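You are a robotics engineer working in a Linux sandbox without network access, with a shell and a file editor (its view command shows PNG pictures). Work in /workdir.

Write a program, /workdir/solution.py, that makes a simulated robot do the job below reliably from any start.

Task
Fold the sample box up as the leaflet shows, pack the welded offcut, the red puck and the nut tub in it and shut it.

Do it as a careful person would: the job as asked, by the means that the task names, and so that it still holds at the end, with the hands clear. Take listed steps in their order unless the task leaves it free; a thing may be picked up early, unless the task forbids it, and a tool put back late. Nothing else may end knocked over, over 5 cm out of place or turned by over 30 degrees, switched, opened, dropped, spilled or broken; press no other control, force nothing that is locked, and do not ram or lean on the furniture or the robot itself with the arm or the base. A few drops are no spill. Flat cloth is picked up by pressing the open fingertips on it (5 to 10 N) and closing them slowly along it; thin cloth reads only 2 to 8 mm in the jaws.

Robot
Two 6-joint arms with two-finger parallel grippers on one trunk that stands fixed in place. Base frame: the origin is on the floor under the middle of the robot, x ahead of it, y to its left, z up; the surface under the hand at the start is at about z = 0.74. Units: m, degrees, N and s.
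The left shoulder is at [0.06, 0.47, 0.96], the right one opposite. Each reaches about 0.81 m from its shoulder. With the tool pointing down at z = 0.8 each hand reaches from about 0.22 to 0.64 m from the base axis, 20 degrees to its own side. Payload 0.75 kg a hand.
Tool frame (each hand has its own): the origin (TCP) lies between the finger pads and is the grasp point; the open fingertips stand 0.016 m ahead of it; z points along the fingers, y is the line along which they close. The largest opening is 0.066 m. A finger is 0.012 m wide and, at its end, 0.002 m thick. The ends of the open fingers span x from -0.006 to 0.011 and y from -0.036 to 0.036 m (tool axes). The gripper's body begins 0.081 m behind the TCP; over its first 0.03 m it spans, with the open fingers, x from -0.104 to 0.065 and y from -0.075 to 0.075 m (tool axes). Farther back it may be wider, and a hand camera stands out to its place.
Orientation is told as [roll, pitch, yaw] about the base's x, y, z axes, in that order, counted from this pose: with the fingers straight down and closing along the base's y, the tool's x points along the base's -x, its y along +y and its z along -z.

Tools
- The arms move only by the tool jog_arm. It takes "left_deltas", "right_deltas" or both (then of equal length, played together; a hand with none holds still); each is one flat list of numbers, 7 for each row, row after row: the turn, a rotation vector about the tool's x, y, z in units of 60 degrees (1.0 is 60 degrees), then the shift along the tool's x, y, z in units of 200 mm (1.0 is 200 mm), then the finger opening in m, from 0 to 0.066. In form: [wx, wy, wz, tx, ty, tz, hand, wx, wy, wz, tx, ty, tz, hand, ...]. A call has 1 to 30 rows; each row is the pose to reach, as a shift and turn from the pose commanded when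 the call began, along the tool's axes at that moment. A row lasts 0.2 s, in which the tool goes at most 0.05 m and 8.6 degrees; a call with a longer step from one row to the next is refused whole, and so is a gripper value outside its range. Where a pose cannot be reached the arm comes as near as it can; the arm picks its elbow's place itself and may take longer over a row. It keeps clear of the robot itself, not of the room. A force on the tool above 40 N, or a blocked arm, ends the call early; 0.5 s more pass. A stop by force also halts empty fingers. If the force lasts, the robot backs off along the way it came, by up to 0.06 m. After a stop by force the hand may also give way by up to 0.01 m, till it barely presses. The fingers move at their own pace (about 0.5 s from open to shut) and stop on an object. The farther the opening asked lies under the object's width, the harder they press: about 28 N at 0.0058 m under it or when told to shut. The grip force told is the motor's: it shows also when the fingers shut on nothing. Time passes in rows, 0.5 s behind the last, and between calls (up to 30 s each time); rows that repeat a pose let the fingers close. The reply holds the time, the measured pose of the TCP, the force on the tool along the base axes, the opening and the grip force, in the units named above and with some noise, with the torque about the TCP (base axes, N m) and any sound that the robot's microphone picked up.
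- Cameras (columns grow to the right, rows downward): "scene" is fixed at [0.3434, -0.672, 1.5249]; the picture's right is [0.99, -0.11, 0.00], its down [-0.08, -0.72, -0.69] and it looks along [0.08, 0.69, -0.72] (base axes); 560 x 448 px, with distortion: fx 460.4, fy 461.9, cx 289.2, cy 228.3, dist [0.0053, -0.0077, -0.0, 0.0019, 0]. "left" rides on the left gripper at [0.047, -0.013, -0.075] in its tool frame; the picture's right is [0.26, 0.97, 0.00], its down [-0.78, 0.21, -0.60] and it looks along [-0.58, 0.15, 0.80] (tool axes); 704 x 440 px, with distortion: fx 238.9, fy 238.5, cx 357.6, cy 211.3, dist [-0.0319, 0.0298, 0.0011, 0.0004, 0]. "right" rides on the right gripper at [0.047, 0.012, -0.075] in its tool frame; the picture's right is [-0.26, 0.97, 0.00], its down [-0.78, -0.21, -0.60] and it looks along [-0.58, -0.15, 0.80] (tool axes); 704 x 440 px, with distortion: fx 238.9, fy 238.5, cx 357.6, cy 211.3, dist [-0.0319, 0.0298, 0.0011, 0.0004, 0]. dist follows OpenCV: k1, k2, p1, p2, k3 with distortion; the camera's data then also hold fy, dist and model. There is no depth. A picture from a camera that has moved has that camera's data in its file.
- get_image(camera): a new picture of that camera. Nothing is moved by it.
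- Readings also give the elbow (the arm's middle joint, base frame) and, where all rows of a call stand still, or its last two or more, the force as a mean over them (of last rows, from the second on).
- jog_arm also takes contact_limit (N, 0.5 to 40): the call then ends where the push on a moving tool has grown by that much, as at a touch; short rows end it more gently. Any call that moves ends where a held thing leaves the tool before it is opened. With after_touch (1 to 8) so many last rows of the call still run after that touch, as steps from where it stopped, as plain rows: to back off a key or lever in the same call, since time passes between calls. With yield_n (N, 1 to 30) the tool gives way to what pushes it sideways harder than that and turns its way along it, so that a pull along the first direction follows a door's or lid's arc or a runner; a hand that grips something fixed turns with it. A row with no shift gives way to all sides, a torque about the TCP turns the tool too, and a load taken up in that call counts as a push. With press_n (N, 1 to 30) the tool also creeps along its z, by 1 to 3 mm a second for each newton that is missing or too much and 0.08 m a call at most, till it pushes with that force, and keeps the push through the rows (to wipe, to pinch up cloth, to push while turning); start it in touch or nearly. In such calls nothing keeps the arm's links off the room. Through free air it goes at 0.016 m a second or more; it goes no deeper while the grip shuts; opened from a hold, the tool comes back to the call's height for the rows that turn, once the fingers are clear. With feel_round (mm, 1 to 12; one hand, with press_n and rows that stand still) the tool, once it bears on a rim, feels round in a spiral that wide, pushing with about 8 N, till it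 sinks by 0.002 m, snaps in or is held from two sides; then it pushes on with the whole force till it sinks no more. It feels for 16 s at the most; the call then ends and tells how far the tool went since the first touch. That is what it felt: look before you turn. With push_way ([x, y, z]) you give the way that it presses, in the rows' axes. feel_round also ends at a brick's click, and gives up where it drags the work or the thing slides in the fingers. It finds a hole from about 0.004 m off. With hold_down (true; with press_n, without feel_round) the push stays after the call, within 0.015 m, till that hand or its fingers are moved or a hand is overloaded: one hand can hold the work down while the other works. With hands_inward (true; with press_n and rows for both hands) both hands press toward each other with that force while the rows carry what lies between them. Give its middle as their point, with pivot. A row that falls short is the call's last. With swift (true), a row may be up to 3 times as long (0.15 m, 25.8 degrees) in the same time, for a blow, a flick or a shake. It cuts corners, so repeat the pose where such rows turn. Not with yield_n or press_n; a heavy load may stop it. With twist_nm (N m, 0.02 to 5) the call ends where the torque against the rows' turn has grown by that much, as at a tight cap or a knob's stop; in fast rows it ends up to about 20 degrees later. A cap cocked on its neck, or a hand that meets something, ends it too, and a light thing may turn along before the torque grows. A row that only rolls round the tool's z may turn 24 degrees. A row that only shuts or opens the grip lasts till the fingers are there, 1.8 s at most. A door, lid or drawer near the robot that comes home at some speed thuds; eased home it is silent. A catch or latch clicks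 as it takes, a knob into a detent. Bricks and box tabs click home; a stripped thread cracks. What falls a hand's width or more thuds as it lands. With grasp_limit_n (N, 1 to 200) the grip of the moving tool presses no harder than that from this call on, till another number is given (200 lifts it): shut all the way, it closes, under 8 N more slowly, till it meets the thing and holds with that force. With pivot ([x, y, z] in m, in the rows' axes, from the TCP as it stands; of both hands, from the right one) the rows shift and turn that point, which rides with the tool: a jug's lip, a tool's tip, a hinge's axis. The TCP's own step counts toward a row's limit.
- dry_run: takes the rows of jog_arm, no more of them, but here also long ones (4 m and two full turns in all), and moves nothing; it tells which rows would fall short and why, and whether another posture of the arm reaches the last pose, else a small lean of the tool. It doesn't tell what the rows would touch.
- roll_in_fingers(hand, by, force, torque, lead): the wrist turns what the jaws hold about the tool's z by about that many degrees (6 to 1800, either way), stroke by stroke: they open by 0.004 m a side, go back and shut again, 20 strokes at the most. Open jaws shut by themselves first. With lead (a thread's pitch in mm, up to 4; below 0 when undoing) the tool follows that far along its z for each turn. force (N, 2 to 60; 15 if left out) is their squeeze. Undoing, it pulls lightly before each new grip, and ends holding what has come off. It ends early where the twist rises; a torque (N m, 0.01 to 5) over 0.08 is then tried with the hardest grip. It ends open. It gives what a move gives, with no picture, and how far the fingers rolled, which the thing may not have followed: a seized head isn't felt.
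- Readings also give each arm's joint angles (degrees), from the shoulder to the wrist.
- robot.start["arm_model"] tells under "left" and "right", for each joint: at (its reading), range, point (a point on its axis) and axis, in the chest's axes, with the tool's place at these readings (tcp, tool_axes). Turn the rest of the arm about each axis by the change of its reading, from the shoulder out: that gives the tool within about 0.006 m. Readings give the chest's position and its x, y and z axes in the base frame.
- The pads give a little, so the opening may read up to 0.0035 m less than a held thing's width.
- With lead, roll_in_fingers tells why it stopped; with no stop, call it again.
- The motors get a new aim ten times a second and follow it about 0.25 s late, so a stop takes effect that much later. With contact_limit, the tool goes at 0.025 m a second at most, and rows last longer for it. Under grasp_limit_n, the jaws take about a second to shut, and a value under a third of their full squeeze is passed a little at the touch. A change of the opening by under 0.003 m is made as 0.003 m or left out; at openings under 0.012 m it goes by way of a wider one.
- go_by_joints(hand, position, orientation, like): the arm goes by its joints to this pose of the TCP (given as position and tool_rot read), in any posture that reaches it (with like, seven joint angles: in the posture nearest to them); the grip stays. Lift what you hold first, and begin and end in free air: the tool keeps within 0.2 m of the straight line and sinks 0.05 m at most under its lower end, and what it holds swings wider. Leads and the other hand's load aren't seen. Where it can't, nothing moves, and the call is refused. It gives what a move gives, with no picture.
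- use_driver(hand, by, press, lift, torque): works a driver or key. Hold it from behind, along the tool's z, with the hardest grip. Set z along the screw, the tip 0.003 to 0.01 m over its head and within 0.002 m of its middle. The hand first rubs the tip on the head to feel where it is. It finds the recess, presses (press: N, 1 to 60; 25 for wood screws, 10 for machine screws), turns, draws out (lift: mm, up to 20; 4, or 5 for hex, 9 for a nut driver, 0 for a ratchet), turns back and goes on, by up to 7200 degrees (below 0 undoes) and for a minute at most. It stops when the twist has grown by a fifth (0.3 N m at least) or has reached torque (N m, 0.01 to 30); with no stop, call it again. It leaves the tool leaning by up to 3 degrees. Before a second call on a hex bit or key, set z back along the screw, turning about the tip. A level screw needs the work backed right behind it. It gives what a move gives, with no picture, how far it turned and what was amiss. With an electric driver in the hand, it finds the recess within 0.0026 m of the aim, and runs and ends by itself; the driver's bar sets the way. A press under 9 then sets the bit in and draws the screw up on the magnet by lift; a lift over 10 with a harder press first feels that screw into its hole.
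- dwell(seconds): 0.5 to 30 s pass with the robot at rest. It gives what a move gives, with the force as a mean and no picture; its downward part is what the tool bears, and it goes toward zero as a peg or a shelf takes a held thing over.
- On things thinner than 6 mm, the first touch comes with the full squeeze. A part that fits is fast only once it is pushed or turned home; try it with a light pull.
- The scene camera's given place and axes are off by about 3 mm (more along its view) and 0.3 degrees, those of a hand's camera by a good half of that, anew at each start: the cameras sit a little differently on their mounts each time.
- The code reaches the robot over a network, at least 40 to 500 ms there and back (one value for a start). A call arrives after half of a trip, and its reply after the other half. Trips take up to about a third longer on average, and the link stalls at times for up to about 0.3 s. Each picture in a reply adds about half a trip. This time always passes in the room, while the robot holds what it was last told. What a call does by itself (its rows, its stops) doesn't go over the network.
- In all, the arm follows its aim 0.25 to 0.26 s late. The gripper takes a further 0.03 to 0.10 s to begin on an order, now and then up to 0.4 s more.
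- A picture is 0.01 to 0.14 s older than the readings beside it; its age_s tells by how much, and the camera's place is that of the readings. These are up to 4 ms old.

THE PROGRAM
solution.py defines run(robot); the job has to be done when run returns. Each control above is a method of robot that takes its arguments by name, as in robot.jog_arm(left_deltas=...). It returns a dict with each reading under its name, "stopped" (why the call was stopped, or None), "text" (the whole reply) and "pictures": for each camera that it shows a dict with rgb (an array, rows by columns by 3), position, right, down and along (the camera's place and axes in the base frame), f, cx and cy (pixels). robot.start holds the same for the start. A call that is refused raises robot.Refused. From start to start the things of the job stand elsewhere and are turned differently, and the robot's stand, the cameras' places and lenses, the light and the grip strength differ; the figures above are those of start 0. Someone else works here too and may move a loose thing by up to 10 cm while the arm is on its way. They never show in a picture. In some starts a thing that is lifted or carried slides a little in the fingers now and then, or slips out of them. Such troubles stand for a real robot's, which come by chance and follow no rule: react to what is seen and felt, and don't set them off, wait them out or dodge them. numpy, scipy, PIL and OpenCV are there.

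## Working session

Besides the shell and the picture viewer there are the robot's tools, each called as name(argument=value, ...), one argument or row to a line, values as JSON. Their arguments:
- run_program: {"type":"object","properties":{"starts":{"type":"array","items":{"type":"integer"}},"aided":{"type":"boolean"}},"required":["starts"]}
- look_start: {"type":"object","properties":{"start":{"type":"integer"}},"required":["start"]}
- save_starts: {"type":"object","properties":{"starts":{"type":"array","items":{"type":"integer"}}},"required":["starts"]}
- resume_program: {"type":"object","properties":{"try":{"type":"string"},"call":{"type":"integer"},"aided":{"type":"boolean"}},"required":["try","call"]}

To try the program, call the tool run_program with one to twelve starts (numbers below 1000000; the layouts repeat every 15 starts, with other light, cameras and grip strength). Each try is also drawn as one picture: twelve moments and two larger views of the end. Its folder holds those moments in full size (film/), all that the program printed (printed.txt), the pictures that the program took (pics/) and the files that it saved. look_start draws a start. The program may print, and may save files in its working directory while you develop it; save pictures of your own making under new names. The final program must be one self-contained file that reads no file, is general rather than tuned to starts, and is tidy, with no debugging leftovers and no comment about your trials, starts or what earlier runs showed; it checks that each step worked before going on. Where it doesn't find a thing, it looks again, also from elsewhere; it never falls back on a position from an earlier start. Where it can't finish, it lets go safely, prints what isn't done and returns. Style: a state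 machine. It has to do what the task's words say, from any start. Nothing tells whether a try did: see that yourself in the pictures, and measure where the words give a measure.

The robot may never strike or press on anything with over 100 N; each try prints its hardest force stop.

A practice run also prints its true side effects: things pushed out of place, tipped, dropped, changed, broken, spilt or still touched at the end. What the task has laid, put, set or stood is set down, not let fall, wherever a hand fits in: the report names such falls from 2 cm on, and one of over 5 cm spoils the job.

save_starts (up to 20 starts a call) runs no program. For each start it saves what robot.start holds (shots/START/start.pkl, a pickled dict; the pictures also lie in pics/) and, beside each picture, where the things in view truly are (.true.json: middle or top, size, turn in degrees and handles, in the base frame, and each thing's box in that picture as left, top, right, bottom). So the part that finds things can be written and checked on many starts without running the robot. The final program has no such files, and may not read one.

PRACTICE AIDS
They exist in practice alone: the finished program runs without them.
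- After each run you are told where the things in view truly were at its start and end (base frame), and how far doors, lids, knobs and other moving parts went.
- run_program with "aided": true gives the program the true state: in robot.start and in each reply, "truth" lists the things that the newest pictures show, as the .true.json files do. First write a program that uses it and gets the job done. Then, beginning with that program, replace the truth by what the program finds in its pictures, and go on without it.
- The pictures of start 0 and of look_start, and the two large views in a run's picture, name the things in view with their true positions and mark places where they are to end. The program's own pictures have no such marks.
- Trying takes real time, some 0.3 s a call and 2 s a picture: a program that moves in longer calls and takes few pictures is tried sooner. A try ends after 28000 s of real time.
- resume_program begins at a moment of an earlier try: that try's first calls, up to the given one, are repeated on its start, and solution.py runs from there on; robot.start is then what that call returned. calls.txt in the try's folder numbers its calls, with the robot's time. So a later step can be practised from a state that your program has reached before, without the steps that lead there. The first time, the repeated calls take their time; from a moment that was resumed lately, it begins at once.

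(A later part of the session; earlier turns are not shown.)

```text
truly, at the start (base frame, m): sample box middle [0.404, 0.152, 0.741], turned -160.0 degrees; welded offcut middle [0.351, -0.224, 0.751], turned 65.0 degrees; sample box inside top [0.405, 0.151, 0.743], turned -160.0 degrees; red puck middle [0.477, -0.282, 0.75], turned 1.0 degrees; nut tub middle [0.42, 0.345, 0.753], turned 13.0 degrees; sample box left front ear middle [0.474, 0.26, 0.741], turned to 0.0 degrees (shut 90.0, open 0.0); sample box inner wall middle [0.364, 0.266, 0.741], turned to 0.0 degrees (shut 90.0, open 0.0); sample box wall top middle [0.371, 0.246, 0.741], turned to -0.0 degrees (shut 90.0, open 0.0); sample box left side middle [0.501, 0.187, 0.741], turned to 0.0 degrees (shut 90.0, open 0.0); sample box right lid wing middle [0.368, -0.023, 0.741], turned to 0.0 degrees (shut 90.0, open 0.0); sample box front wall middle [0.378, 0.226, 0.741], turned to -0.0 degrees (shut 90.0, open 0.0); sample box lid flap middle [0.477, -0.054, 0.741], turned to 0.0 degrees (shut 90.0, open 0.0); sample box right back ear middle [0.334, 0.046, 0.741], turned to 0.0 degrees (shut 90.0, open 0.0); sample box lid middle [0.454, 0.011, 0.741], turned to -0.0 degrees (shut 90.0, open 0.0); sample box left back ear middle [0.526, 0.114, 0.741], turned to 0.0 degrees (shut 90.0, open 0.0); box leaflet middle [0.715, 0.141, 0.873], turned -93.0 degrees
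truly, at the end (base frame, m): sample box middle [0.415, 0.011, 0.741], turned -157.0 degrees; welded offcut middle [0.37, 0.001, 0.754], turned 23.0 degrees; sample box lid flap middle [0.397, 0.054, 0.793], turned to 82.7 degrees (shut 90.0, open 0.0); sample box wall top middle [0.393, 0.063, 0.779], turned to 84.9 degrees (shut 90.0, open 0.0); sample box front wall middle [0.391, 0.066, 0.76], turned to 89.1 degrees (shut 90.0, open 0.0); sample box right lid wing middle [0.344, -0.025, 0.78], turned to 88.9 degrees (shut 90.0, open 0.0); sample box back wall middle [0.439, -0.045, 0.76], turned to 83.2 degrees (shut 90.0, open 0.0); sample box right side middle [0.338, -0.022, 0.76], turned to 90.1 degrees (shut 90.0, open 0.0); sample box lid middle [0.419, 0.001, 0.792], turned to 81.8 degrees (shut 90.0, open 0.0); sample box left side middle [0.493, 0.044, 0.76], turned to 88.3 degrees (shut 90.0, open 0.0)
truly, parts that move: sample box left front ear turns from 90 (shut) to 0 (open) degrees: 0 at the start, -3.8 to 152.3 on the way, 89.4 at the end; sample box inner wall turns from 90 (shut) to 0 (open) degrees: 0 at the start, -0.8 to 109.4 on the way, 93.9 at the end; sample box wall top turns from 90 (shut) to 0 (open) degrees: -0 at the start, -0.9 to 98.2 on the way, 84.9 at the end; sample box left side turns from 90 (shut) to 0 (open) degrees: 0 at the start, 0 to 136.2 on the way, 88.3 at the end; sample box right lid wing turns from 90 (shut) to 0 (open) degrees: 0 at the start, 0 to 172 on the way, 88.9 at the end; sample box front wall turns from 90 (shut) to 0 (open) degrees: -0 at the start, -0 to 91.1 on the way, 89.1 at the end; sample box lid flap turns from 90 (shut) to 0 (open) degrees: 0 at the start, 0 to 93.4 on the way, 82.7 at the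 end; sample box right back ear turns from 90 (shut) to 0 (open) degrees: 0 at the start, -15.8 to 172 on the way, 89 at the end

start 116: the program ran to its end; ended at 1322 s after 675 calls; force stops 0; side effects: none; picture: runs/086_start116/film.png
truly, at the start (base frame, m): sample box middle [0.406, -0.003, 0.741], turned -168.0 degrees; welded offcut middle [0.278, -0.22, 0.751], turned 114.0 degrees; sample box inside top [0.407, -0.005, 0.743], turned -168.0 degrees; red puck middle [0.441, -0.344, 0.75], turned -112.0 degrees; nut tub middle [0.282, 0.275, 0.753], turned 23.0 degrees; sample box lid flap middle [0.451, -0.217, 0.741], turned to 0.0 degrees (shut 90.0, open 0.0); sample box front wall middle [0.391, 0.073, 0.741], turned to -0.0 degrees (shut 90.0, open 0.0); sample box wall top middle [0.386, 0.095, 0.741], turned to -0.0 degrees (shut 90.0, open 0.0); sample box right front ear middle [0.29, 0.053, 0.741], turned to -0.0 degrees (shut 90.0, open 0.0); sample box inner wall middle [0.382, 0.116, 0.741], turned to 0.0 degrees (shut 90.0, open 0.0); sample box right side middle [0.306, -0.024, 0.741], turned to 0.0 degrees (shut 90.0, open 0.0); sample box lid middle [0.437, -0.15, 0.741], turned to -0.0 degrees (shut 90.0, open 0.0); sample box right lid wing middle [0.347, -0.171, 0.741], turned to 0.0 degrees (shut 90.0, open 0.0); sample box left front ear middle [0.491, 0.095, 0.741], turned to 0.0 degrees (shut 90.0, open 0.0); sample box left lid wing middle [0.529, -0.133, 0.741], turned to 0.0 degrees (shut 90.0, open 0.0); sample box back wall middle [0.422, -0.079, 0.741], turned to -0.0 degrees (shut 90.0, open 0.0)
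truly, at the end (base frame, m): sample box inside top [0.414, 0.021, 0.743], turned -157.0 degrees; sample box wall top middle [0.391, 0.074, 0.779], turned to 82.8 degrees (shut 90.0, open 0.0); sample box front wall middle [0.39, 0.077, 0.76], turned to 89.2 degrees (shut 90.0, open 0.0); sample box inner wall middle [0.393, 0.071, 0.761], turned to 96.1 degrees (shut 90.0, open 0.0); sample box lid flap middle [0.394, 0.067, 0.759], turned to 84.4 degrees (shut 90.0, open 0.0); sample box right back ear middle [0.377, -0.054, 0.76], turned to 89.3 degrees (shut 90.0, open 0.0); sample box back wall middle [0.436, -0.033, 0.76], turned to 87.7 degrees (shut 90.0, open 0.0); sample box right lid wing middle [0.341, -0.013, 0.762], turned to 88.5 degrees (shut 90.0, open 0.0); sample box right side middle [0.336, -0.01, 0.76], turned to 89.4 degrees (shut 90.0, open 0.0); sample box lid middle [0.416, 0.017, 0.776], turned to 95.0 degrees (shut 90.0, open 0.0); sample box left side middle [0.491, 0.055, 0.76], turned to 89.6 degrees (shut 90.0, open 0.0)
truly, parts that move: sample box lid flap turns from 90 (shut) to 0 (open) degrees: 0 at the start, 0 to 104.4 on the way, 84.4 at the end; sample box front wall turns from 90 (shut) to 0 (open) degrees: -0 at the start, -0 to 91.6 on the way, 89.2 at the end; sample box wall top turns from 90 (shut) to 0 (open) degrees: -0 at the start, -0.5 to 98.3 on the way, 82.8 at the end; sample box right front ear turns from 90 (shut) to 0 (open) degrees: -0 at the start, -51.5 to 149.8 on the way, 89.4 at the end; sample box inner wall turns from 90 (shut) to 0 (open) degrees: 0 at the start, -0.5 to 104.5 on the way, 96.1 at the end; sample box right side turns from 90 (shut) to 0 (open) degrees: 0 at the start, -0.6 to 141.6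 on the way, 89.4 at the end; sample box lid turns from 90 (shut) to 0 (open) degrees: -0 at the start, -3.4 to 95 on the way, 95 at the end; sample box right lid wing turns from 90 (shut) to 0 (open) degrees: 0 at the start, 0 to 172 on the way, 88.5 at the end

start 117: the program ran to its end; ended at 1306 s after 678 calls; force stops 1, the hardest at 40 N; side effects: none; picture: runs/086_start117/film.png
truly, at the start (base frame, m): sample box middle [0.411, 0.074, 0.741], turned -138.0 degrees; welded offcut middle [0.362, -0.333, 0.751], turned -20.0 degrees; sample box inside top [0.412, 0.073, 0.743], turned -138.0 degrees; red puck middle [0.411, -0.239, 0.75], turned 31.0 degrees; nut tub middle [0.333, 0.288, 0.753], turned 63.0 degrees; sample box front wall middle [0.359, 0.132, 0.741], turned to -0.0 degrees (shut 90.0, open 0.0); sample box wall top middle [0.344, 0.148, 0.741], turned to -0.0 degrees (shut 90.0, open 0.0); sample box inner wall middle [0.33, 0.164, 0.741], turned to 0.0 degrees (shut 90.0, open 0.0); sample box right front ear middle [0.283, 0.063, 0.741], turned to -0.0 degrees (shut 90.0, open 0.0); sample box right side middle [0.335, 0.005, 0.741], turned to 0.0 degrees (shut 90.0, open 0.0); sample box right back ear middle [0.388, -0.052, 0.741], turned to 0.0 degrees (shut 90.0, open 0.0); sample box left front ear middle [0.434, 0.201, 0.741], turned to 0.0 degrees (shut 90.0, open 0.0); sample box right lid wing middle [0.446, -0.101, 0.741], turned to 0.0 degrees (shut 90.0, open 0.0); sample box back wall middle [0.464, 0.017, 0.741], turned to -0.0 degrees (shut 90.0, open 0.0); sample box left side middle [0.487, 0.143, 0.741], turned to 0.0 degrees (shut 90.0, open 0.0); sample box left back ear middle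 [0.539, 0.086, 0.741], turned to 0.0 degrees (shut 90.0, open 0.0)
truly, at the end (base frame, m): sample box inside top [0.42, 0.018, 0.743], turned -157.0 degrees; sample box wall top middle [0.398, 0.071, 0.779], turned to 83.0 degrees (shut 90.0, open 0.0); sample box front wall middle [0.396, 0.074, 0.76], turned to 89.2 degrees (shut 90.0, open 0.0); sample box inner wall middle [0.399, 0.068, 0.761], turned to 95.9 degrees (shut 90.0, open 0.0); sample box lid flap middle [0.401, 0.063, 0.759], turned to 82.6 degrees (shut 90.0, open 0.0); sample box right lid wing middle [0.348, -0.017, 0.762], turned to 89.3 degrees (shut 90.0, open 0.0); sample box back wall middle [0.443, -0.036, 0.76], turned to 86.3 degrees (shut 90.0, open 0.0); sample box right side middle [0.342, -0.013, 0.76], turned to 89.7 degrees (shut 90.0, open 0.0); sample box lid middle [0.422, 0.013, 0.776], turned to 96.5 degrees (shut 90.0, open 0.0); sample box left side middle [0.497, 0.052, 0.76], turned to 89.7 degrees (shut 90.0, open 0.0)
truly, parts that move: sample box front wall turns from 90 (shut) to 0 (open) degrees: -0 at the start, -0 to 91.1 on the way, 89.2 at the end; sample box wall top turns from 90 (shut) to 0 (open) degrees: -0 at the start, -0.8 to 98.7 on the way, 83 at the end; sample box inner wall turns from 90 (shut) to 0 (open) degrees: 0 at the start, -0.7 to 108.8 on the way, 95.9 at the end; sample box right front ear turns from 90 (shut) to 0 (open) degrees: -0 at the start, -51.9 to 147.5 on the way, 89.4 at the end; sample box right side turns from 90 (shut) to 0 (open) degrees: 0 at the start, -1.8 to 138.6 on the way, 89.7 at the end; sample box right back ear turns from 90 (shut) to 0 (open) degrees: 0 at the start, -8.7 to 172 on the way, 89.2 at the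 end; sample box left front ear turns from 90 (shut) to 0 (open) degrees: 0 at the start, -1.9 to 155.9 on the way, 89.5 at the end; sample box right lid wing turns from 90 (shut) to 0 (open) degrees: 0 at the start, 0 to 172 on the way, 89.3 at the end
```

```bash
cd /workdir; ls runs | tail -15; awk '/^== pack/{p=1} p' runs/086_start115/printed.txt | cut -c1-220 | head -230
```

```text
085_start97
085_start98
085_start99
086_start105
086_start108
086_start109
086_start110
086_start111
086_start112
086_start113
086_start114
086_start115
086_start116
086_start117
086_start99
== pack n=551 t=1047 cpu=77
  > pack the box room 13: [43 -8 3 0] [-6 23 3 0] [-46 -7 3 0]
  > pack the welded offcut room 21: 66.0 r 10 [360 -302 740 65] [366 9 743 382] [360 -302 754 65] [377 -289 754 62] [385 -283 754 61] [381 -272 754 60] [373 -252 754 57] [373 -252 790 57] [365 -232 790 55] [357 -212 790 
   item 554 fcut 2.3 [0 -2 0] 
   item 556 fcut 2.2 [0 -1 0] 
[558] grasped: back=40 |r e[0 1 -1] o40
   route heights [14, 14, 14, 14, 14, 50, 50, 50, 50, 50, 50, 50, 50, 50, 50, 50, 50, 50, 50, 50, 50]
   item 561 fcut 2.2 [0 -2 -2] slip[0 0 -1]
[568] set down: |r e[-2 -3 6] o50
   item 569 fcut 2.1 [-1 -2 0] 
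   items fcut in[47 -7 179] e[-1 -2] puck [479 -282 0] e[2 0]  tub [421 346 0] e[1 1]
  > pack the red puck room 27: 66.0 r 30 [479 -282 740 352] [424 -1 743 382] [479 -282 754 352] [461 -271 754 353] [442 -260 754 355] [424 -249 754 356] [406 -238 754 358] [388 -227 754 359] [369 -216 754 361] [356 -208 
   item 571 puck 2.2 [-1 -3 0] 
   item 573 puck 2.2 [-1 -3 0] 
[575] grasped: |r e[-2 -2 1] o39
   route heights [14, 14, 14, 14, 14, 14, 14, 14, 14, 14, 50, 50, 50, 50, 50, 50, 50, 50, 50, 50, 50, 50, 50, 50]
   item 578 puck 2.1 [0 -2 0] slip[-1 0 0]
[585] set down: |r e[0 -1 4] o49
   item 586 puck 2.2 [1 -2 0] 
   items fcut in[47 -7 179] e[-1 -2] puck in[-5 24 180] e[1 -2]  tub [421 346 0] e[1 1]
  > pack the nut tub room 12: 66.0 l -10 [421 346 740 232] [450 42 743 202] [421 346 754 232] [423 324 754 230] [425 302 754 228] [427 281 754 226] [429 259 754 223] [432 237 754 221] [434 216 754 219] [436 194 754 217] 
   item 589  tub 2.4 [2 -1 0] 
   item 591  tub 2.4 [2 -2 0] 
[593] grasped: |l e[0 -1 0] o39
   route heights [14, 14, 14, 14, 14, 14, 14, 14, 14, 14, 50, 50, 50, 50, 50, 50]
   item 596  tub 2.3 [1 -2 1] slip[-1 0 2]
[602] set down: |l e[0 4 6] o51
   item 603  tub 2.4 [1 -1 0] 
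   items fcut in[47 -7 179] e[0 -2] puck in[-5 24 180] e[1 -2]  tub in[-45 -7 0] e[1 -1]
== shut n=603 t=1130 cpu=81
  > shut the lid room 28: r 0 [-2 -6 -8] [0 4 -9]
[608] pressed: |l e[1 -1 0] o0
[612] back up: lid=10 |l e[1 -1 0] o0 |r e[-5 4 2] o0
[613] lid over: back=91 lid=42 |l e[1 -1 0] o0 |r e[-2 2 1] o0
[617] lid low: lid=61 |l e[1 -2 0] o0 |r e[-2 1 2] o0
[620] flap (-62, 66, 65): lid=64 flap=64 |l e[0 3 1] o0 |r e[-3 3 0] o0
       back=89.1 lid=64.3 flap=64.3 [0 -62 69] [-3 1 70]
[621] flap (-59, 56, 65): back=83 lid=73 flap=71 |l e[0 4 3] o0 |r e[-1 0 1] o0
       back=82.8 lid=72.9 flap=71.4 [0 -57 61] [-1 -2 71]
[622] flap (-53, 46, 66): lid=77 flap=87 BE+=90 |l e[0 4 3] o0 |r e[-1 -1 2] o0
       back=81.6 lid=76.9 flap=86.6 [0 -51 50] [-1 -3 70]
[623] flap (-45, 42, 68): |l e[1 3 2] o0 |r e[-2 0 1] o0
       back=81.9 lid=77.9 flap=87.0 [1 -44 46] [-2 -3 68]
[624] flap (-46, 42, 76): lid=80 flap=79 |l e[1 0 -1] o0 |r e[-2 2 6] o0
       back=82.6 lid=80.0 flap=78.7 [1 -48 42] [-2 -5 64]
[625] flap (-48, 42, 83): |l e[0 0 -2] o0 |r e[-3 2 11] o0
       back=83.2 lid=81.5 flap=77.4 [0 -50 41] [-3 -6 61]
shut: the flap does not go in
== recover n=625 t=1173 cpu=83
   items fcut in[47 -7 179] e[-1 -4] puck in[-5 24 180] e[1 -3]  tub in[-45 -7 0] e[1 -3]
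[654] recovered: lid=82(99) flap=83(49) BE+=89(82) W+=89(79) W-=92(39) box[415 11 741 -157]
== shut n=654 t=1216 cpu=117
[663] final: lid=82(98) BE+=89(82) W+=89(79) W-=92(39)
The box is folded, packed and shut.
                                                                                                                                                                                                                            
```

```bash
cd /workdir; wc -l dev/core.py dev/sight.py dev/steps.py dev/lid.py dev/job.py
```

```text
   869 dev/core.py
   288 dev/sight.py
   674 dev/steps.py
   276 dev/lid.py
   270 dev/job.py
  2377 total
```

```bash
cd /workdir; cat dev/lid.py; ls runs/086_start115 runs/086_start115/film; ls runs/086_start115/pics | tail -20
```

```text
from steps import *

# ---------------------------------------------------------------- the lid

LID_TORQUE = 140.0   # N mm that keep the lid's crease bending
LID_GRIP = 68.0      # how far from its crease the lid is pushed down


def flap_edge(lid, flap):
    """The y and z, in the box's axes, of the flap's outer edge when the back wall stands upright."""
    axes, shift = place_panels({'back': 90, 'lid': lid, 'flap': flap})['flap']
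    return (axes @ vec(0, 232.7, 0) + shift)[1:]


class Closer(Folder):
    """One hand pushes the lid over from behind; the other holds the box by the double wall, and then guides the flap in."""

    def lid_stations(self):
        back, lid = self.angle('back'), self.angle('lid')
        return [(back, lid, 30)] + [(back + (90 - back) * k, lid + max(15 - lid, 0) * k, 0) for k in np.linspace(0, 1, 6)]

    def raising_path(self, R, x, stations):
        """Closed fingers push the lid's end with their side while it leans out, and then its face with their tip."""
        behind = self.belief.axes[:, 1]
        side = unit(behind - R[:, 2] * (behind @ R[:, 2]))
        aims = []
        for back, lid, gap in stations:
            axes, shift = place_panels({'back': back, 'lid': lid}, self.belief.origin, self.belief.axes)['lid']
            if axes[:, 2] @ R[:, 2] < 0.4:
                aims.append(Aim.tip(axes @ vec(x, 204, 0) + shift + R[:, 2] * 16 + side * 10 + behind * gap, R, 0))
            else:
                aims.append(touch(axes @ vec(x, 190, -gap) + shift, R, 0, normal=-axes[:, 2]))
        return aims

    def on_lid(self, R, x, lid, grip=LID_GRIP, more=0.0):
        """Closed fingers bend the lid to an angle, pushing a little more downward than square to it."""
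        axes, shift = place_panels({'back': 90, 'lid': lid}, self.belief.origin, self.belief.axes)['lid']
        tilt = max(90 - lid - 18, 0)
        way = self.belief.axes @ vec(0, -sin(tilt), -cos(tilt))
        push = way * LID_TORQUE / grip / (way @ axes[:, 2]) - Z * more
        return touch(axes @ vec(x, 96 + grip, 0) + shift, R, 0, push=push, normal=-axes[:, 2])

    def guide(self, R, x, y, z, force=0.0):
        """Closed fingers with their inner side at y and their end at z, pushing toward the back."""
        point, behind = self.belief.to_world(vec(x, y, z)), self.belief.axes[:, 1]
        aim = touch(point, R, 0, normal=-behind, push=behind * force)
        return aim.but(Z * (touch(point, R, 0).p - aim.p)[2])

    def anchor(self, R, x):
        return touch(self.belief.to_world(vec(x, -55, 40)), R, 0, push=self.belief.axes @ vec(0, 1.5, -17))

    def plan_lid(self):
        behind, stations, obstacles = self.belief.axes[:, 1], self.lid_stations(), self.box_points()
        for hand, x in itertools.product(HANDS, (0, -25, 25)):
            guides = ranked((self.room(other(hand), [self.anchor(G, x), self.guide(G, x, -90, 56), self.guide(G, x, -45, 43)]), 0.3 * abs(lean), G)
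                            for lean in range(-20, 21, 10) for flip in (1, -1) for G in [tool_axes(-behind, lean, 24, flip)])
            for lean, roll, flip in itertools.product(range(-30, 31, 10), (32, 38), (1, -1)) if guides else ():
                R = tool_axes(behind, lean, roll, flip)
                path, closing = self.raising_path(R, x, stations[::2]), [self.on_lid(R, x, lid) for lid in (45, 64, 82)]
                push = min(self.room(hand, path[:1], obstacles), self.room(hand, path + closing)), 0.2 * abs(lean) + 0.1 * abs(x)
                for room, cost, G in guides[:3] if push[0] > 0 else ():
                    gap = min(gap_between_arms({hand: aim, other(hand): self.guide(G, x, -45, 43)}) for aim in closing[1:])
                    yield paired(push, (min(room, 2 * gap), cost), (hand, x, R, G))

    def push_back_up(self, hand, x, R, G):
        """Hold the box, and push the lid until the back wall stands upright. Returns the way that the pushing hand took."""
        self.park(hand)
        self.press(other(hand), self.anchor(G, x))
        self.travel({hand: within_reach(hand, self.raising_path(R, x, self.lid_stations())[0].but(Z * 35))})
        self.look(hand)
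        path = self.raising_path(R, x, self.lid_stations())
        self.reach({hand: path[0]}, within=3)
        self.move({hand: path[1:]}, step=10, stay=1)
        self.report('back up', HANDS)  # dev
        return path

    def raise_back(self, plan):
        hand = plan[0]
        path = self.push_back_up(*plan)
        self.move({hand: [*path[:2:-1], within_reach(hand, path[3].but(Z * 45 + self.belief.axes[:, 1] * 20))]}, step=15, free=True)
        self.let_up(other(hand), 50)
        self.belief.loosen(3, 2)
        self.belief.doubt(5, ['lid'])
        self.absorb([self.view(other(hand)), self.view(hand)], 'back', range(20, 60, 8))
        self.report('back rests', None, True)  # dev

    def shut_lid(self, hand, x, R, G):
        belief, guide = self.belief, other(hand)
        rest = max(self.angle('lid'), 15)
        self.push_back_up(hand, x, R, G)
        self.move({hand: [self.on_lid(R, x, rest, 85)] + [self.on_lid(R, x, lid) for lid in np.linspace(rest + 5, 46, 4)]}, step=8)
        self.report('lid over', HANDS)  # dev
        self.let_up(guide)
        off = [self.aim(guide).but(belief.axes @ way) for way in (vec(0, -15, 4), vec(0, -35, 10))]
        self.move({guide: off + [self.guide(G, x, -92, 56)]}, step=15, free=True)
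        self.move({hand: [self.on_lid(R, x, lid) for lid in (55, 65)]}, step=6, stay=1)
        belief.expect('back', 90, 1.5)
        belief.doubt(5, ['flap'])
        belief.loosen(3, 1.5)
        self.absorb([self.view(guide)], 'lid', (50, 58, 66))
        self.report('lid low', HANDS, True)  # dev
        self.tuck_flap(hand, x, R, G)
        self.press_home(hand, x, R)

    def tuck_flap(self, hand, x, R, G):
        """The guide goes along with the flap's edge, which would jam if it had to slide, until that hangs within the double wall."""
        guide, lid, flap = other(hand), self.angle('lid'), self.angle('flap')
        y, z = flap_edge(lid, flap)
        self.reach({guide: self.guide(G, x, y - 9, z - 9)}, step=8)
        strokes = [(*flap_edge(lid + (68 - lid) * share, flap + (108 - flap) * share), 1 + 1.6 * share, 65 + 3 * share ** 2, 0)
                   for share in (0.15, 0.4, 0.7, 1)]
        for y, z, force, lid, more in (*strokes, (-46, 0, 2.6, 76, 5), (-48, 0, 2.0, 83, 5)):
            self.move({guide: [self.guide(G, x, y, max(z - 12, 42), force)], hand: [self.on_lid(R, x, lid, more=more)]}, step=4, stay=1)
            self.report(f'flap {round(y), round(max(z - 12, 42)), round(lid)}', HANDS)  # dev
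            self.show('back', 'lid', 'flap')  # dev
            if self.held_up(guide) > 7 or self.held_up(hand) > 10:
                raise Trouble('the flap does not go in')
        if self.held_up(hand) > 5:
            raise Trouble('the flap has not gone in')
        self.move({guide: [self.guide(G, x, -62, 47), self.guide(G, x, -92, 60)]}, free=True)
        self.report('flap in', HANDS)  # dev

    def held_up(self, hand):
        return self.actual(hand).p[2] - self.aim(hand).p[2]

    def press_home(self, hand, x, R):
        self.move({hand: [self.on_lid(R, x, 91, more=4), self.on_lid(R, x, 91, more=12)]}, step=4, stay=2)
        self.report('home', hand)  # dev
        self.let_up(hand, 70)


# ---------------------------------------------------------------- picking things up and setting them down

GRASP = 12.0      # the squeeze with which a thing is held
GRASP_HEIGHT = 8.0
CARRYING_HEIGHTS = (14, 36, 50, 55, 70, 100, 135, 170)


def heading(angle):
    return vec(cos(angle), sin(angle), 0)


def grasp(pose, lean, opening):
    """The aim that holds an item at a pose, with the fingers closing across its length."""
    return Aim.tip(pose[:3] + Z * GRASP_HEIGHT, tool_axes(heading(pose[3] + 90), lean), opening)


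def route_poses(start, goal, vias, height):
    """Poses of a carried thing, from over one pose by way of some points to over another."""
    corners = np.array([start[:2], *vias, goal[:2]])
    gone = np.r_[0, np.cumsum(np.linalg.norm(np.diff(corners, axis=0), axis=1) + 1e-6)]
    turn = wrap(goal[3] - start[3])
    marks = np.union1d(gone, np.linspace(0, gone[-1], int(max(gone[-1] / 22, abs(turn) / 10)) + 2))
    return [vec(np.interp(mark, gone, corners[:, 0]), np.interp(mark, gone, corners[:, 1]), TABLE + height, start[3] + turn * mark / gone[-1])
            for mark in marks]


class Packer(Closer):
    """Carries the things to pack, upright and low."""

    def plan_transfer(self, item, goal, turns):
        """The ways to take an item to a pose, at which the fingers close across it at one of some turns to that pose."""
        start, obstacles = self.whereabouts(item), self.box_points()
        if item.seat is not None:
            obstacles = obstacles[gaps(obstacles, item.spheres(start)) > -10]
        gape = OPEN if item.seat is None else item.width + 14
        takes = np.arange(0, 360, 30) + goal[3] if item.round else start[3] + vec(0, 180)
        for hand, lean in itertools.product(HANDS, (0, -10, 10, -20, 20, -30, 30)):
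            def room_at(pose, opening):
                aim = grasp(pose, lean, opening)
                return self.room(hand, [aim, aim.but(Z * 55)], obstacles), inverse(hand, aim.p, aim.R)[5], pose
            picks = [pick for pick in (room_at(vec(*start[:3], angle), gape) for angle in takes) if pick[0] > 0]
            puts = [put for put in (room_at(goal + vec(0, 0, 0, turn), item.width + 10) for turn in turns) if put[0] > 0] if picks else []
            for pick, put in itertools.product(picks, puts):
                if abs(pick[1] - put[1]) < 170:
                    cost = 0.3 * abs(lean) + 0.04 * abs(pick[1] - put[1]) + 0.2 * abs(wrap(2 * (put[2][3] - goal[3])))
                    yield min(pick[0], put[0]), cost, (gape, hand, lean, pick[2], put[2])

    def find_route(self, item, hand, lean, start, goal, berth):
        """The lowest way on which the item and the hand pass everything, and the lid by a berth, or None. It rises as late as it safely can."""
        card = self.card_points()
        card[card[:, 2] > TABLE + 48, 3] += berth
        packed = [thing.spheres(self.in_box(thing.seat)) for thing in self.items if thing.seat is not None and thing is not item]
        obstacles = np.concatenate([card, *packed, self.surroundings])
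        detours = [[]] + [[self.belief.to_world(vec(x * side, y, 0))[:2] for x, y in points] for wide in (135, 165) for side in (1, -1)
                          for points in ([(wide - 10, 70)], [(wide, 190), (wide - 10, 40)], [(wide, 270), (wide, 40)])]

        def is_clear(poses, gap):
            return gap_between(np.concatenate([item.spheres(pose) for pose in poses]), obstacles) > gap \
                and self.room(hand, (grasp(pose, lean, item.width) for pose in poses), obstacles) > 0
        for height in CARRYING_HEIGHTS:
            ends = [vec(*pose[:2], TABLE + height, pose[3]) for pose in (start, goal)]
            for vias in detours if is_clear(ends, 7) else ():
                poses = route_poses(start, goal, vias, height)
                if all(self.table.margin(pose) > 5 for pose in poses[1:-1]) and is_clear(poses, 7):
                    low = route_poses(start, goal, vias, CARRYING_HEIGHTS[0])[:-1]
                    rise = next((k for k, lift in enumerate(zip(low, poses)) if not is_clear(np.linspace(*lift, 4), 20)), len(low))
                    return low[:rise] + poses[max(rise - 1, 0):]
        return None

    def with_routes(self, item, options):
        """The best few of some ways to take an item somewhere for which there is a route, with that route added to their plans."""
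        options = ranked(options)[:24]
        for berth in (14, 8, 3):
            routed = ((room, cost + 0.3 * max(route[-1][2] - TABLE - 50, 0), (*plan, route)) for room, cost, plan in options
                      for route in [self.find_route(item, *plan[1:], berth)] if route)
            best = ranked(itertools.islice(routed, 4))
            if best:
                return best
        return []

    def sight(self, item, hand, pose, enough=1.3):
        """Where a hand's camera shows an item that should be near a pose."""
        view = self.view(hand)
        found, sure = item.fit(view, pose)
        self.saw_item(view, item, found, sure)  # dev
        if sure < enough:
            raise Trouble(f'the {item.name} is not where it was')
        self.note(item, found)
        return vec(*found[:3], pose[3] + (0 if item.round else wrap(2 * (found[3] - pose[3])) / 2))

    def pick_up(self, item, hand, lean, gape, pose):
        self.park(other(hand))
        self.travel({hand: within_reach(hand, grasp(pose, lean, gape).but(Z * 70))})
        pose = self.sight(item, hand, pose)
        self.reach({hand: grasp(pose, lean, gape).but(Z * 28)}, within=2.5)
        pose = self.sight(item, hand, pose)
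        self.reach({hand: grasp(pose, lean, gape)}, within=2, step=12)
        self.move({hand: [grasp(pose, lean, item.width - 8)]}, stay=6, grasp_limit_n=GRASP)
        self.report('grasped', hand)  # dev
        if abs(self.arms[hand].opening - item.width + 1) > 5:
            raise Trouble(f'the fingers did not close on the {item.name}')
        return pose

    def slippage(self, item, hand, lean, pose):
        """How far an item that should be held at a pose has shifted in the fingers."""
        if self.arms[hand].opening < item.width - 6:
            raise Trouble(f'the {item.name} has slipped out')
        view = self.view(hand)
        held = pose + np.r_[self.actual(hand).p - grasp(pose, lean, 0).p, 0]
        steps = 3 * np.array([np.r_[heading(pose[3]), 0], np.r_[Z, 0]])
        found, quality = match(view, evidence(view, item.colour), item.solids, [held], steps)
        self.saw_item(view, item, found, quality / item.sure, held)  # dev
        return (found - held)[:3].clip(-10, 10) * (quality > item.sure)

    def transfer(self, item, plan):
        """Take an item to where a plan has it go; the place moves along with the box, if a look corrects that."""
        gape, hand, lean, start, goal, route = plan
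        start = self.pick_up(item, hand, lean, gape, start)
        route[0] = vec(*start[:2], route[0][2], start[3])
        print('   route heights', [round(pose[2] - TABLE) for pose in route])  # dev
        shut, before = item.width - 8, self.belief.copy()
        try:
            item.pose = item.seat = None
            self.move({hand: [grasp(pose, lean, shut) for pose in route]}, step=22, turn=5, stay=1, free=True)
            if np.linalg.norm(before.to_box(goal[:3])) < 100:
                self.look(hand)
                goal = vec(*self.belief.to_world(before.to_box(goal[:3])), goal[3] + self.belief.x[5] - before.x[5])
            aim = grasp(goal, lean, shut).but(-self.slippage(item, hand, lean, route[-1]))
            self.reach({hand: aim.but(Z * min(route[-1][2] - goal[2], 30))}, within=2, step=12)
            self.reach({hand: aim.but(Z * 5)}, step=8)
            self.move({hand: [aim.but(push=-Z * 3)]}, step=3, stay=1)
        finally:
            self.set_down(item, hand)
        self.report('set down', hand)  # dev
        self.belief.loosen(1, 1)
        self.sight(item, hand, goal, 0.8)

    def set_down(self, item, hand):
        """Lower a held item until it stands, let go, and draw the fingers up."""
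        height = self.actual(hand).fingertip()[2] - GRASP_HEIGHT - TABLE
        if height > 12 and self.arms[hand].opening > item.width - 6:
            with contextlib.suppress(Trouble):
                self.move({hand: [self.aim(hand).but(-Z * height)]}, step=8, contact_limit=8)
        self.move({hand: [self.aim(hand).but(opening=item.width + 9, push=NO_PUSH)]}, stay=2, grasp_limit_n=200)
        self.let_up(hand, 55)
runs/086_start115:
calls.txt
film
film.png
item_010.pkl
item_012.pkl
item_017.pkl
item_024.pkl
item_554.pkl
item_556.pkl
item_561.pkl
item_569.pkl
item_571.pkl
item_573.pkl
item_578.pkl
item_586.pkl
item_589.pkl
item_591.pkl
item_596.pkl
item_603.pkl
look_002.jpg
look_003.jpg
look_005.jpg
look_006.jpg
look_008.jpg
look_008.pkl
look_010i.jpg
look_012i.jpg
look_017i.jpg
look_024i.jpg
look_027.jpg
look_029.jpg
look_035.jpg
look_037.jpg
look_046.jpg
look_048.jpg
look_057.jpg
look_059.jpg
look_061.jpg
look_068.jpg
look_070.jpg
look_076.jpg
look_084.jpg
look_085.jpg
look_088.jpg
look_094.jpg
look_102.jpg
look_103.jpg
look_106.jpg
look_109.jpg
look_114.jpg
look_116.jpg
look_125.jpg
look_127.jpg
look_136.jpg
look_138.jpg
look_138.pkl
look_141.jpg
look_149.jpg
look_152.jpg
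look_157.jpg
look_165.jpg
look_166.jpg
look_169.jpg
look_173.jpg
look_182.jpg
look_183.jpg
look_183.pkl
look_186.jpg
look_192.jpg
look_194.jpg
look_197.jpg
look_204.jpg
look_213.jpg
look_214.jpg
look_217.jpg
look_224.jpg
look_226.jpg
look_229.jpg
look_236.jpg
look_245.jpg
look_246.jpg
look_249.jpg
look_257.jpg
look_260.jpg
look_265.jpg
look_276.jpg
look_277.jpg
look_280.jpg
look_288.jpg
look_291.jpg
look_295.jpg
look_303.jpg
look_304.jpg
look_307.jpg
look_313.jpg
look_315.jpg
look_315.pkl
look_322.jpg
look_331.jpg
look_332.jpg
look_345.jpg
look_346.jpg
look_360.jpg
look_361.jpg
look_365.jpg
look_371.jpg
look_374.jpg
look_381.jpg
look_390.jpg
look_391.jpg
look_394.jpg
look_400.jpg
look_402.jpg
look_407.jpg
look_416.jpg
look_417.jpg
look_420.jpg
look_424.jpg
look_429.jpg
look_431.jpg
look_438.jpg
look_440.jpg
look_443.jpg
look_451.jpg
look_454.jpg
look_456.jpg
look_461.jpg
look_463.jpg
look_472.jpg
look_474.jpg
look_477.jpg
look_481.jpg
look_489.jpg
look_490.jpg
look_493.jpg
look_496.jpg
look_501.jpg
look_503.jpg
look_506.jpg
look_512.jpg
look_515.jpg
look_519.jpg
look_527.jpg
look_528.jpg
look_531.jpg
look_537.jpg
look_539.jpg
look_543.jpg
look_543.pkl
look_550.jpg
look_551.jpg
look_551.pkl
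look_554i.jpg
look_556i.jpg
look_560.jpg
look_561i.jpg
look_569i.jpg
look_571i.jpg
look_573i.jpg
look_577.jpg
look_578i.jpg
look_586i.jpg
look_589i.jpg
look_591i.jpg
look_595.jpg
look_596i.jpg
look_603i.jpg
look_606.jpg
look_610.jpg
look_617.jpg
look_632.jpg
look_633.jpg
look_635.jpg
look_636.jpg
look_638.jpg
look_638.pkl
look_654.pkl
look_657.jpg
look_658.jpg
look_660.jpg
look_661.jpg
look_663.jpg
look_663.pkl
pics
printed.txt
solution.py
state_000.pkl
state_008.pkl
state_024.pkl
state_059.pkl
state_226.pkl
state_277.pkl
state_361.pkl
state_417.pkl
state_503.pkl
state_551.pkl
state_603.pkl
state_625.pkl
state_654.pkl

runs/086_start115/film:
00_0s.png
01_55s.png
02_92s.png
03_151s.png
04_237s.png
05_338s.png
06_529s.png
07_688s.png
08_856s.png
09_1061s.png
10_1194s.png
11_1258s.png
706_left.json
706_left.png
707_right.json
707_right.png
709_left.json
709_left.png
710_right.json
710_right.png
712_scene.json
712_scene.png
715_left.json
715_left.png
716_right.json
716_right.png
718_left.json
718_left.png
719_right.json
719_right.png
721_scene.json
721_scene.png
```

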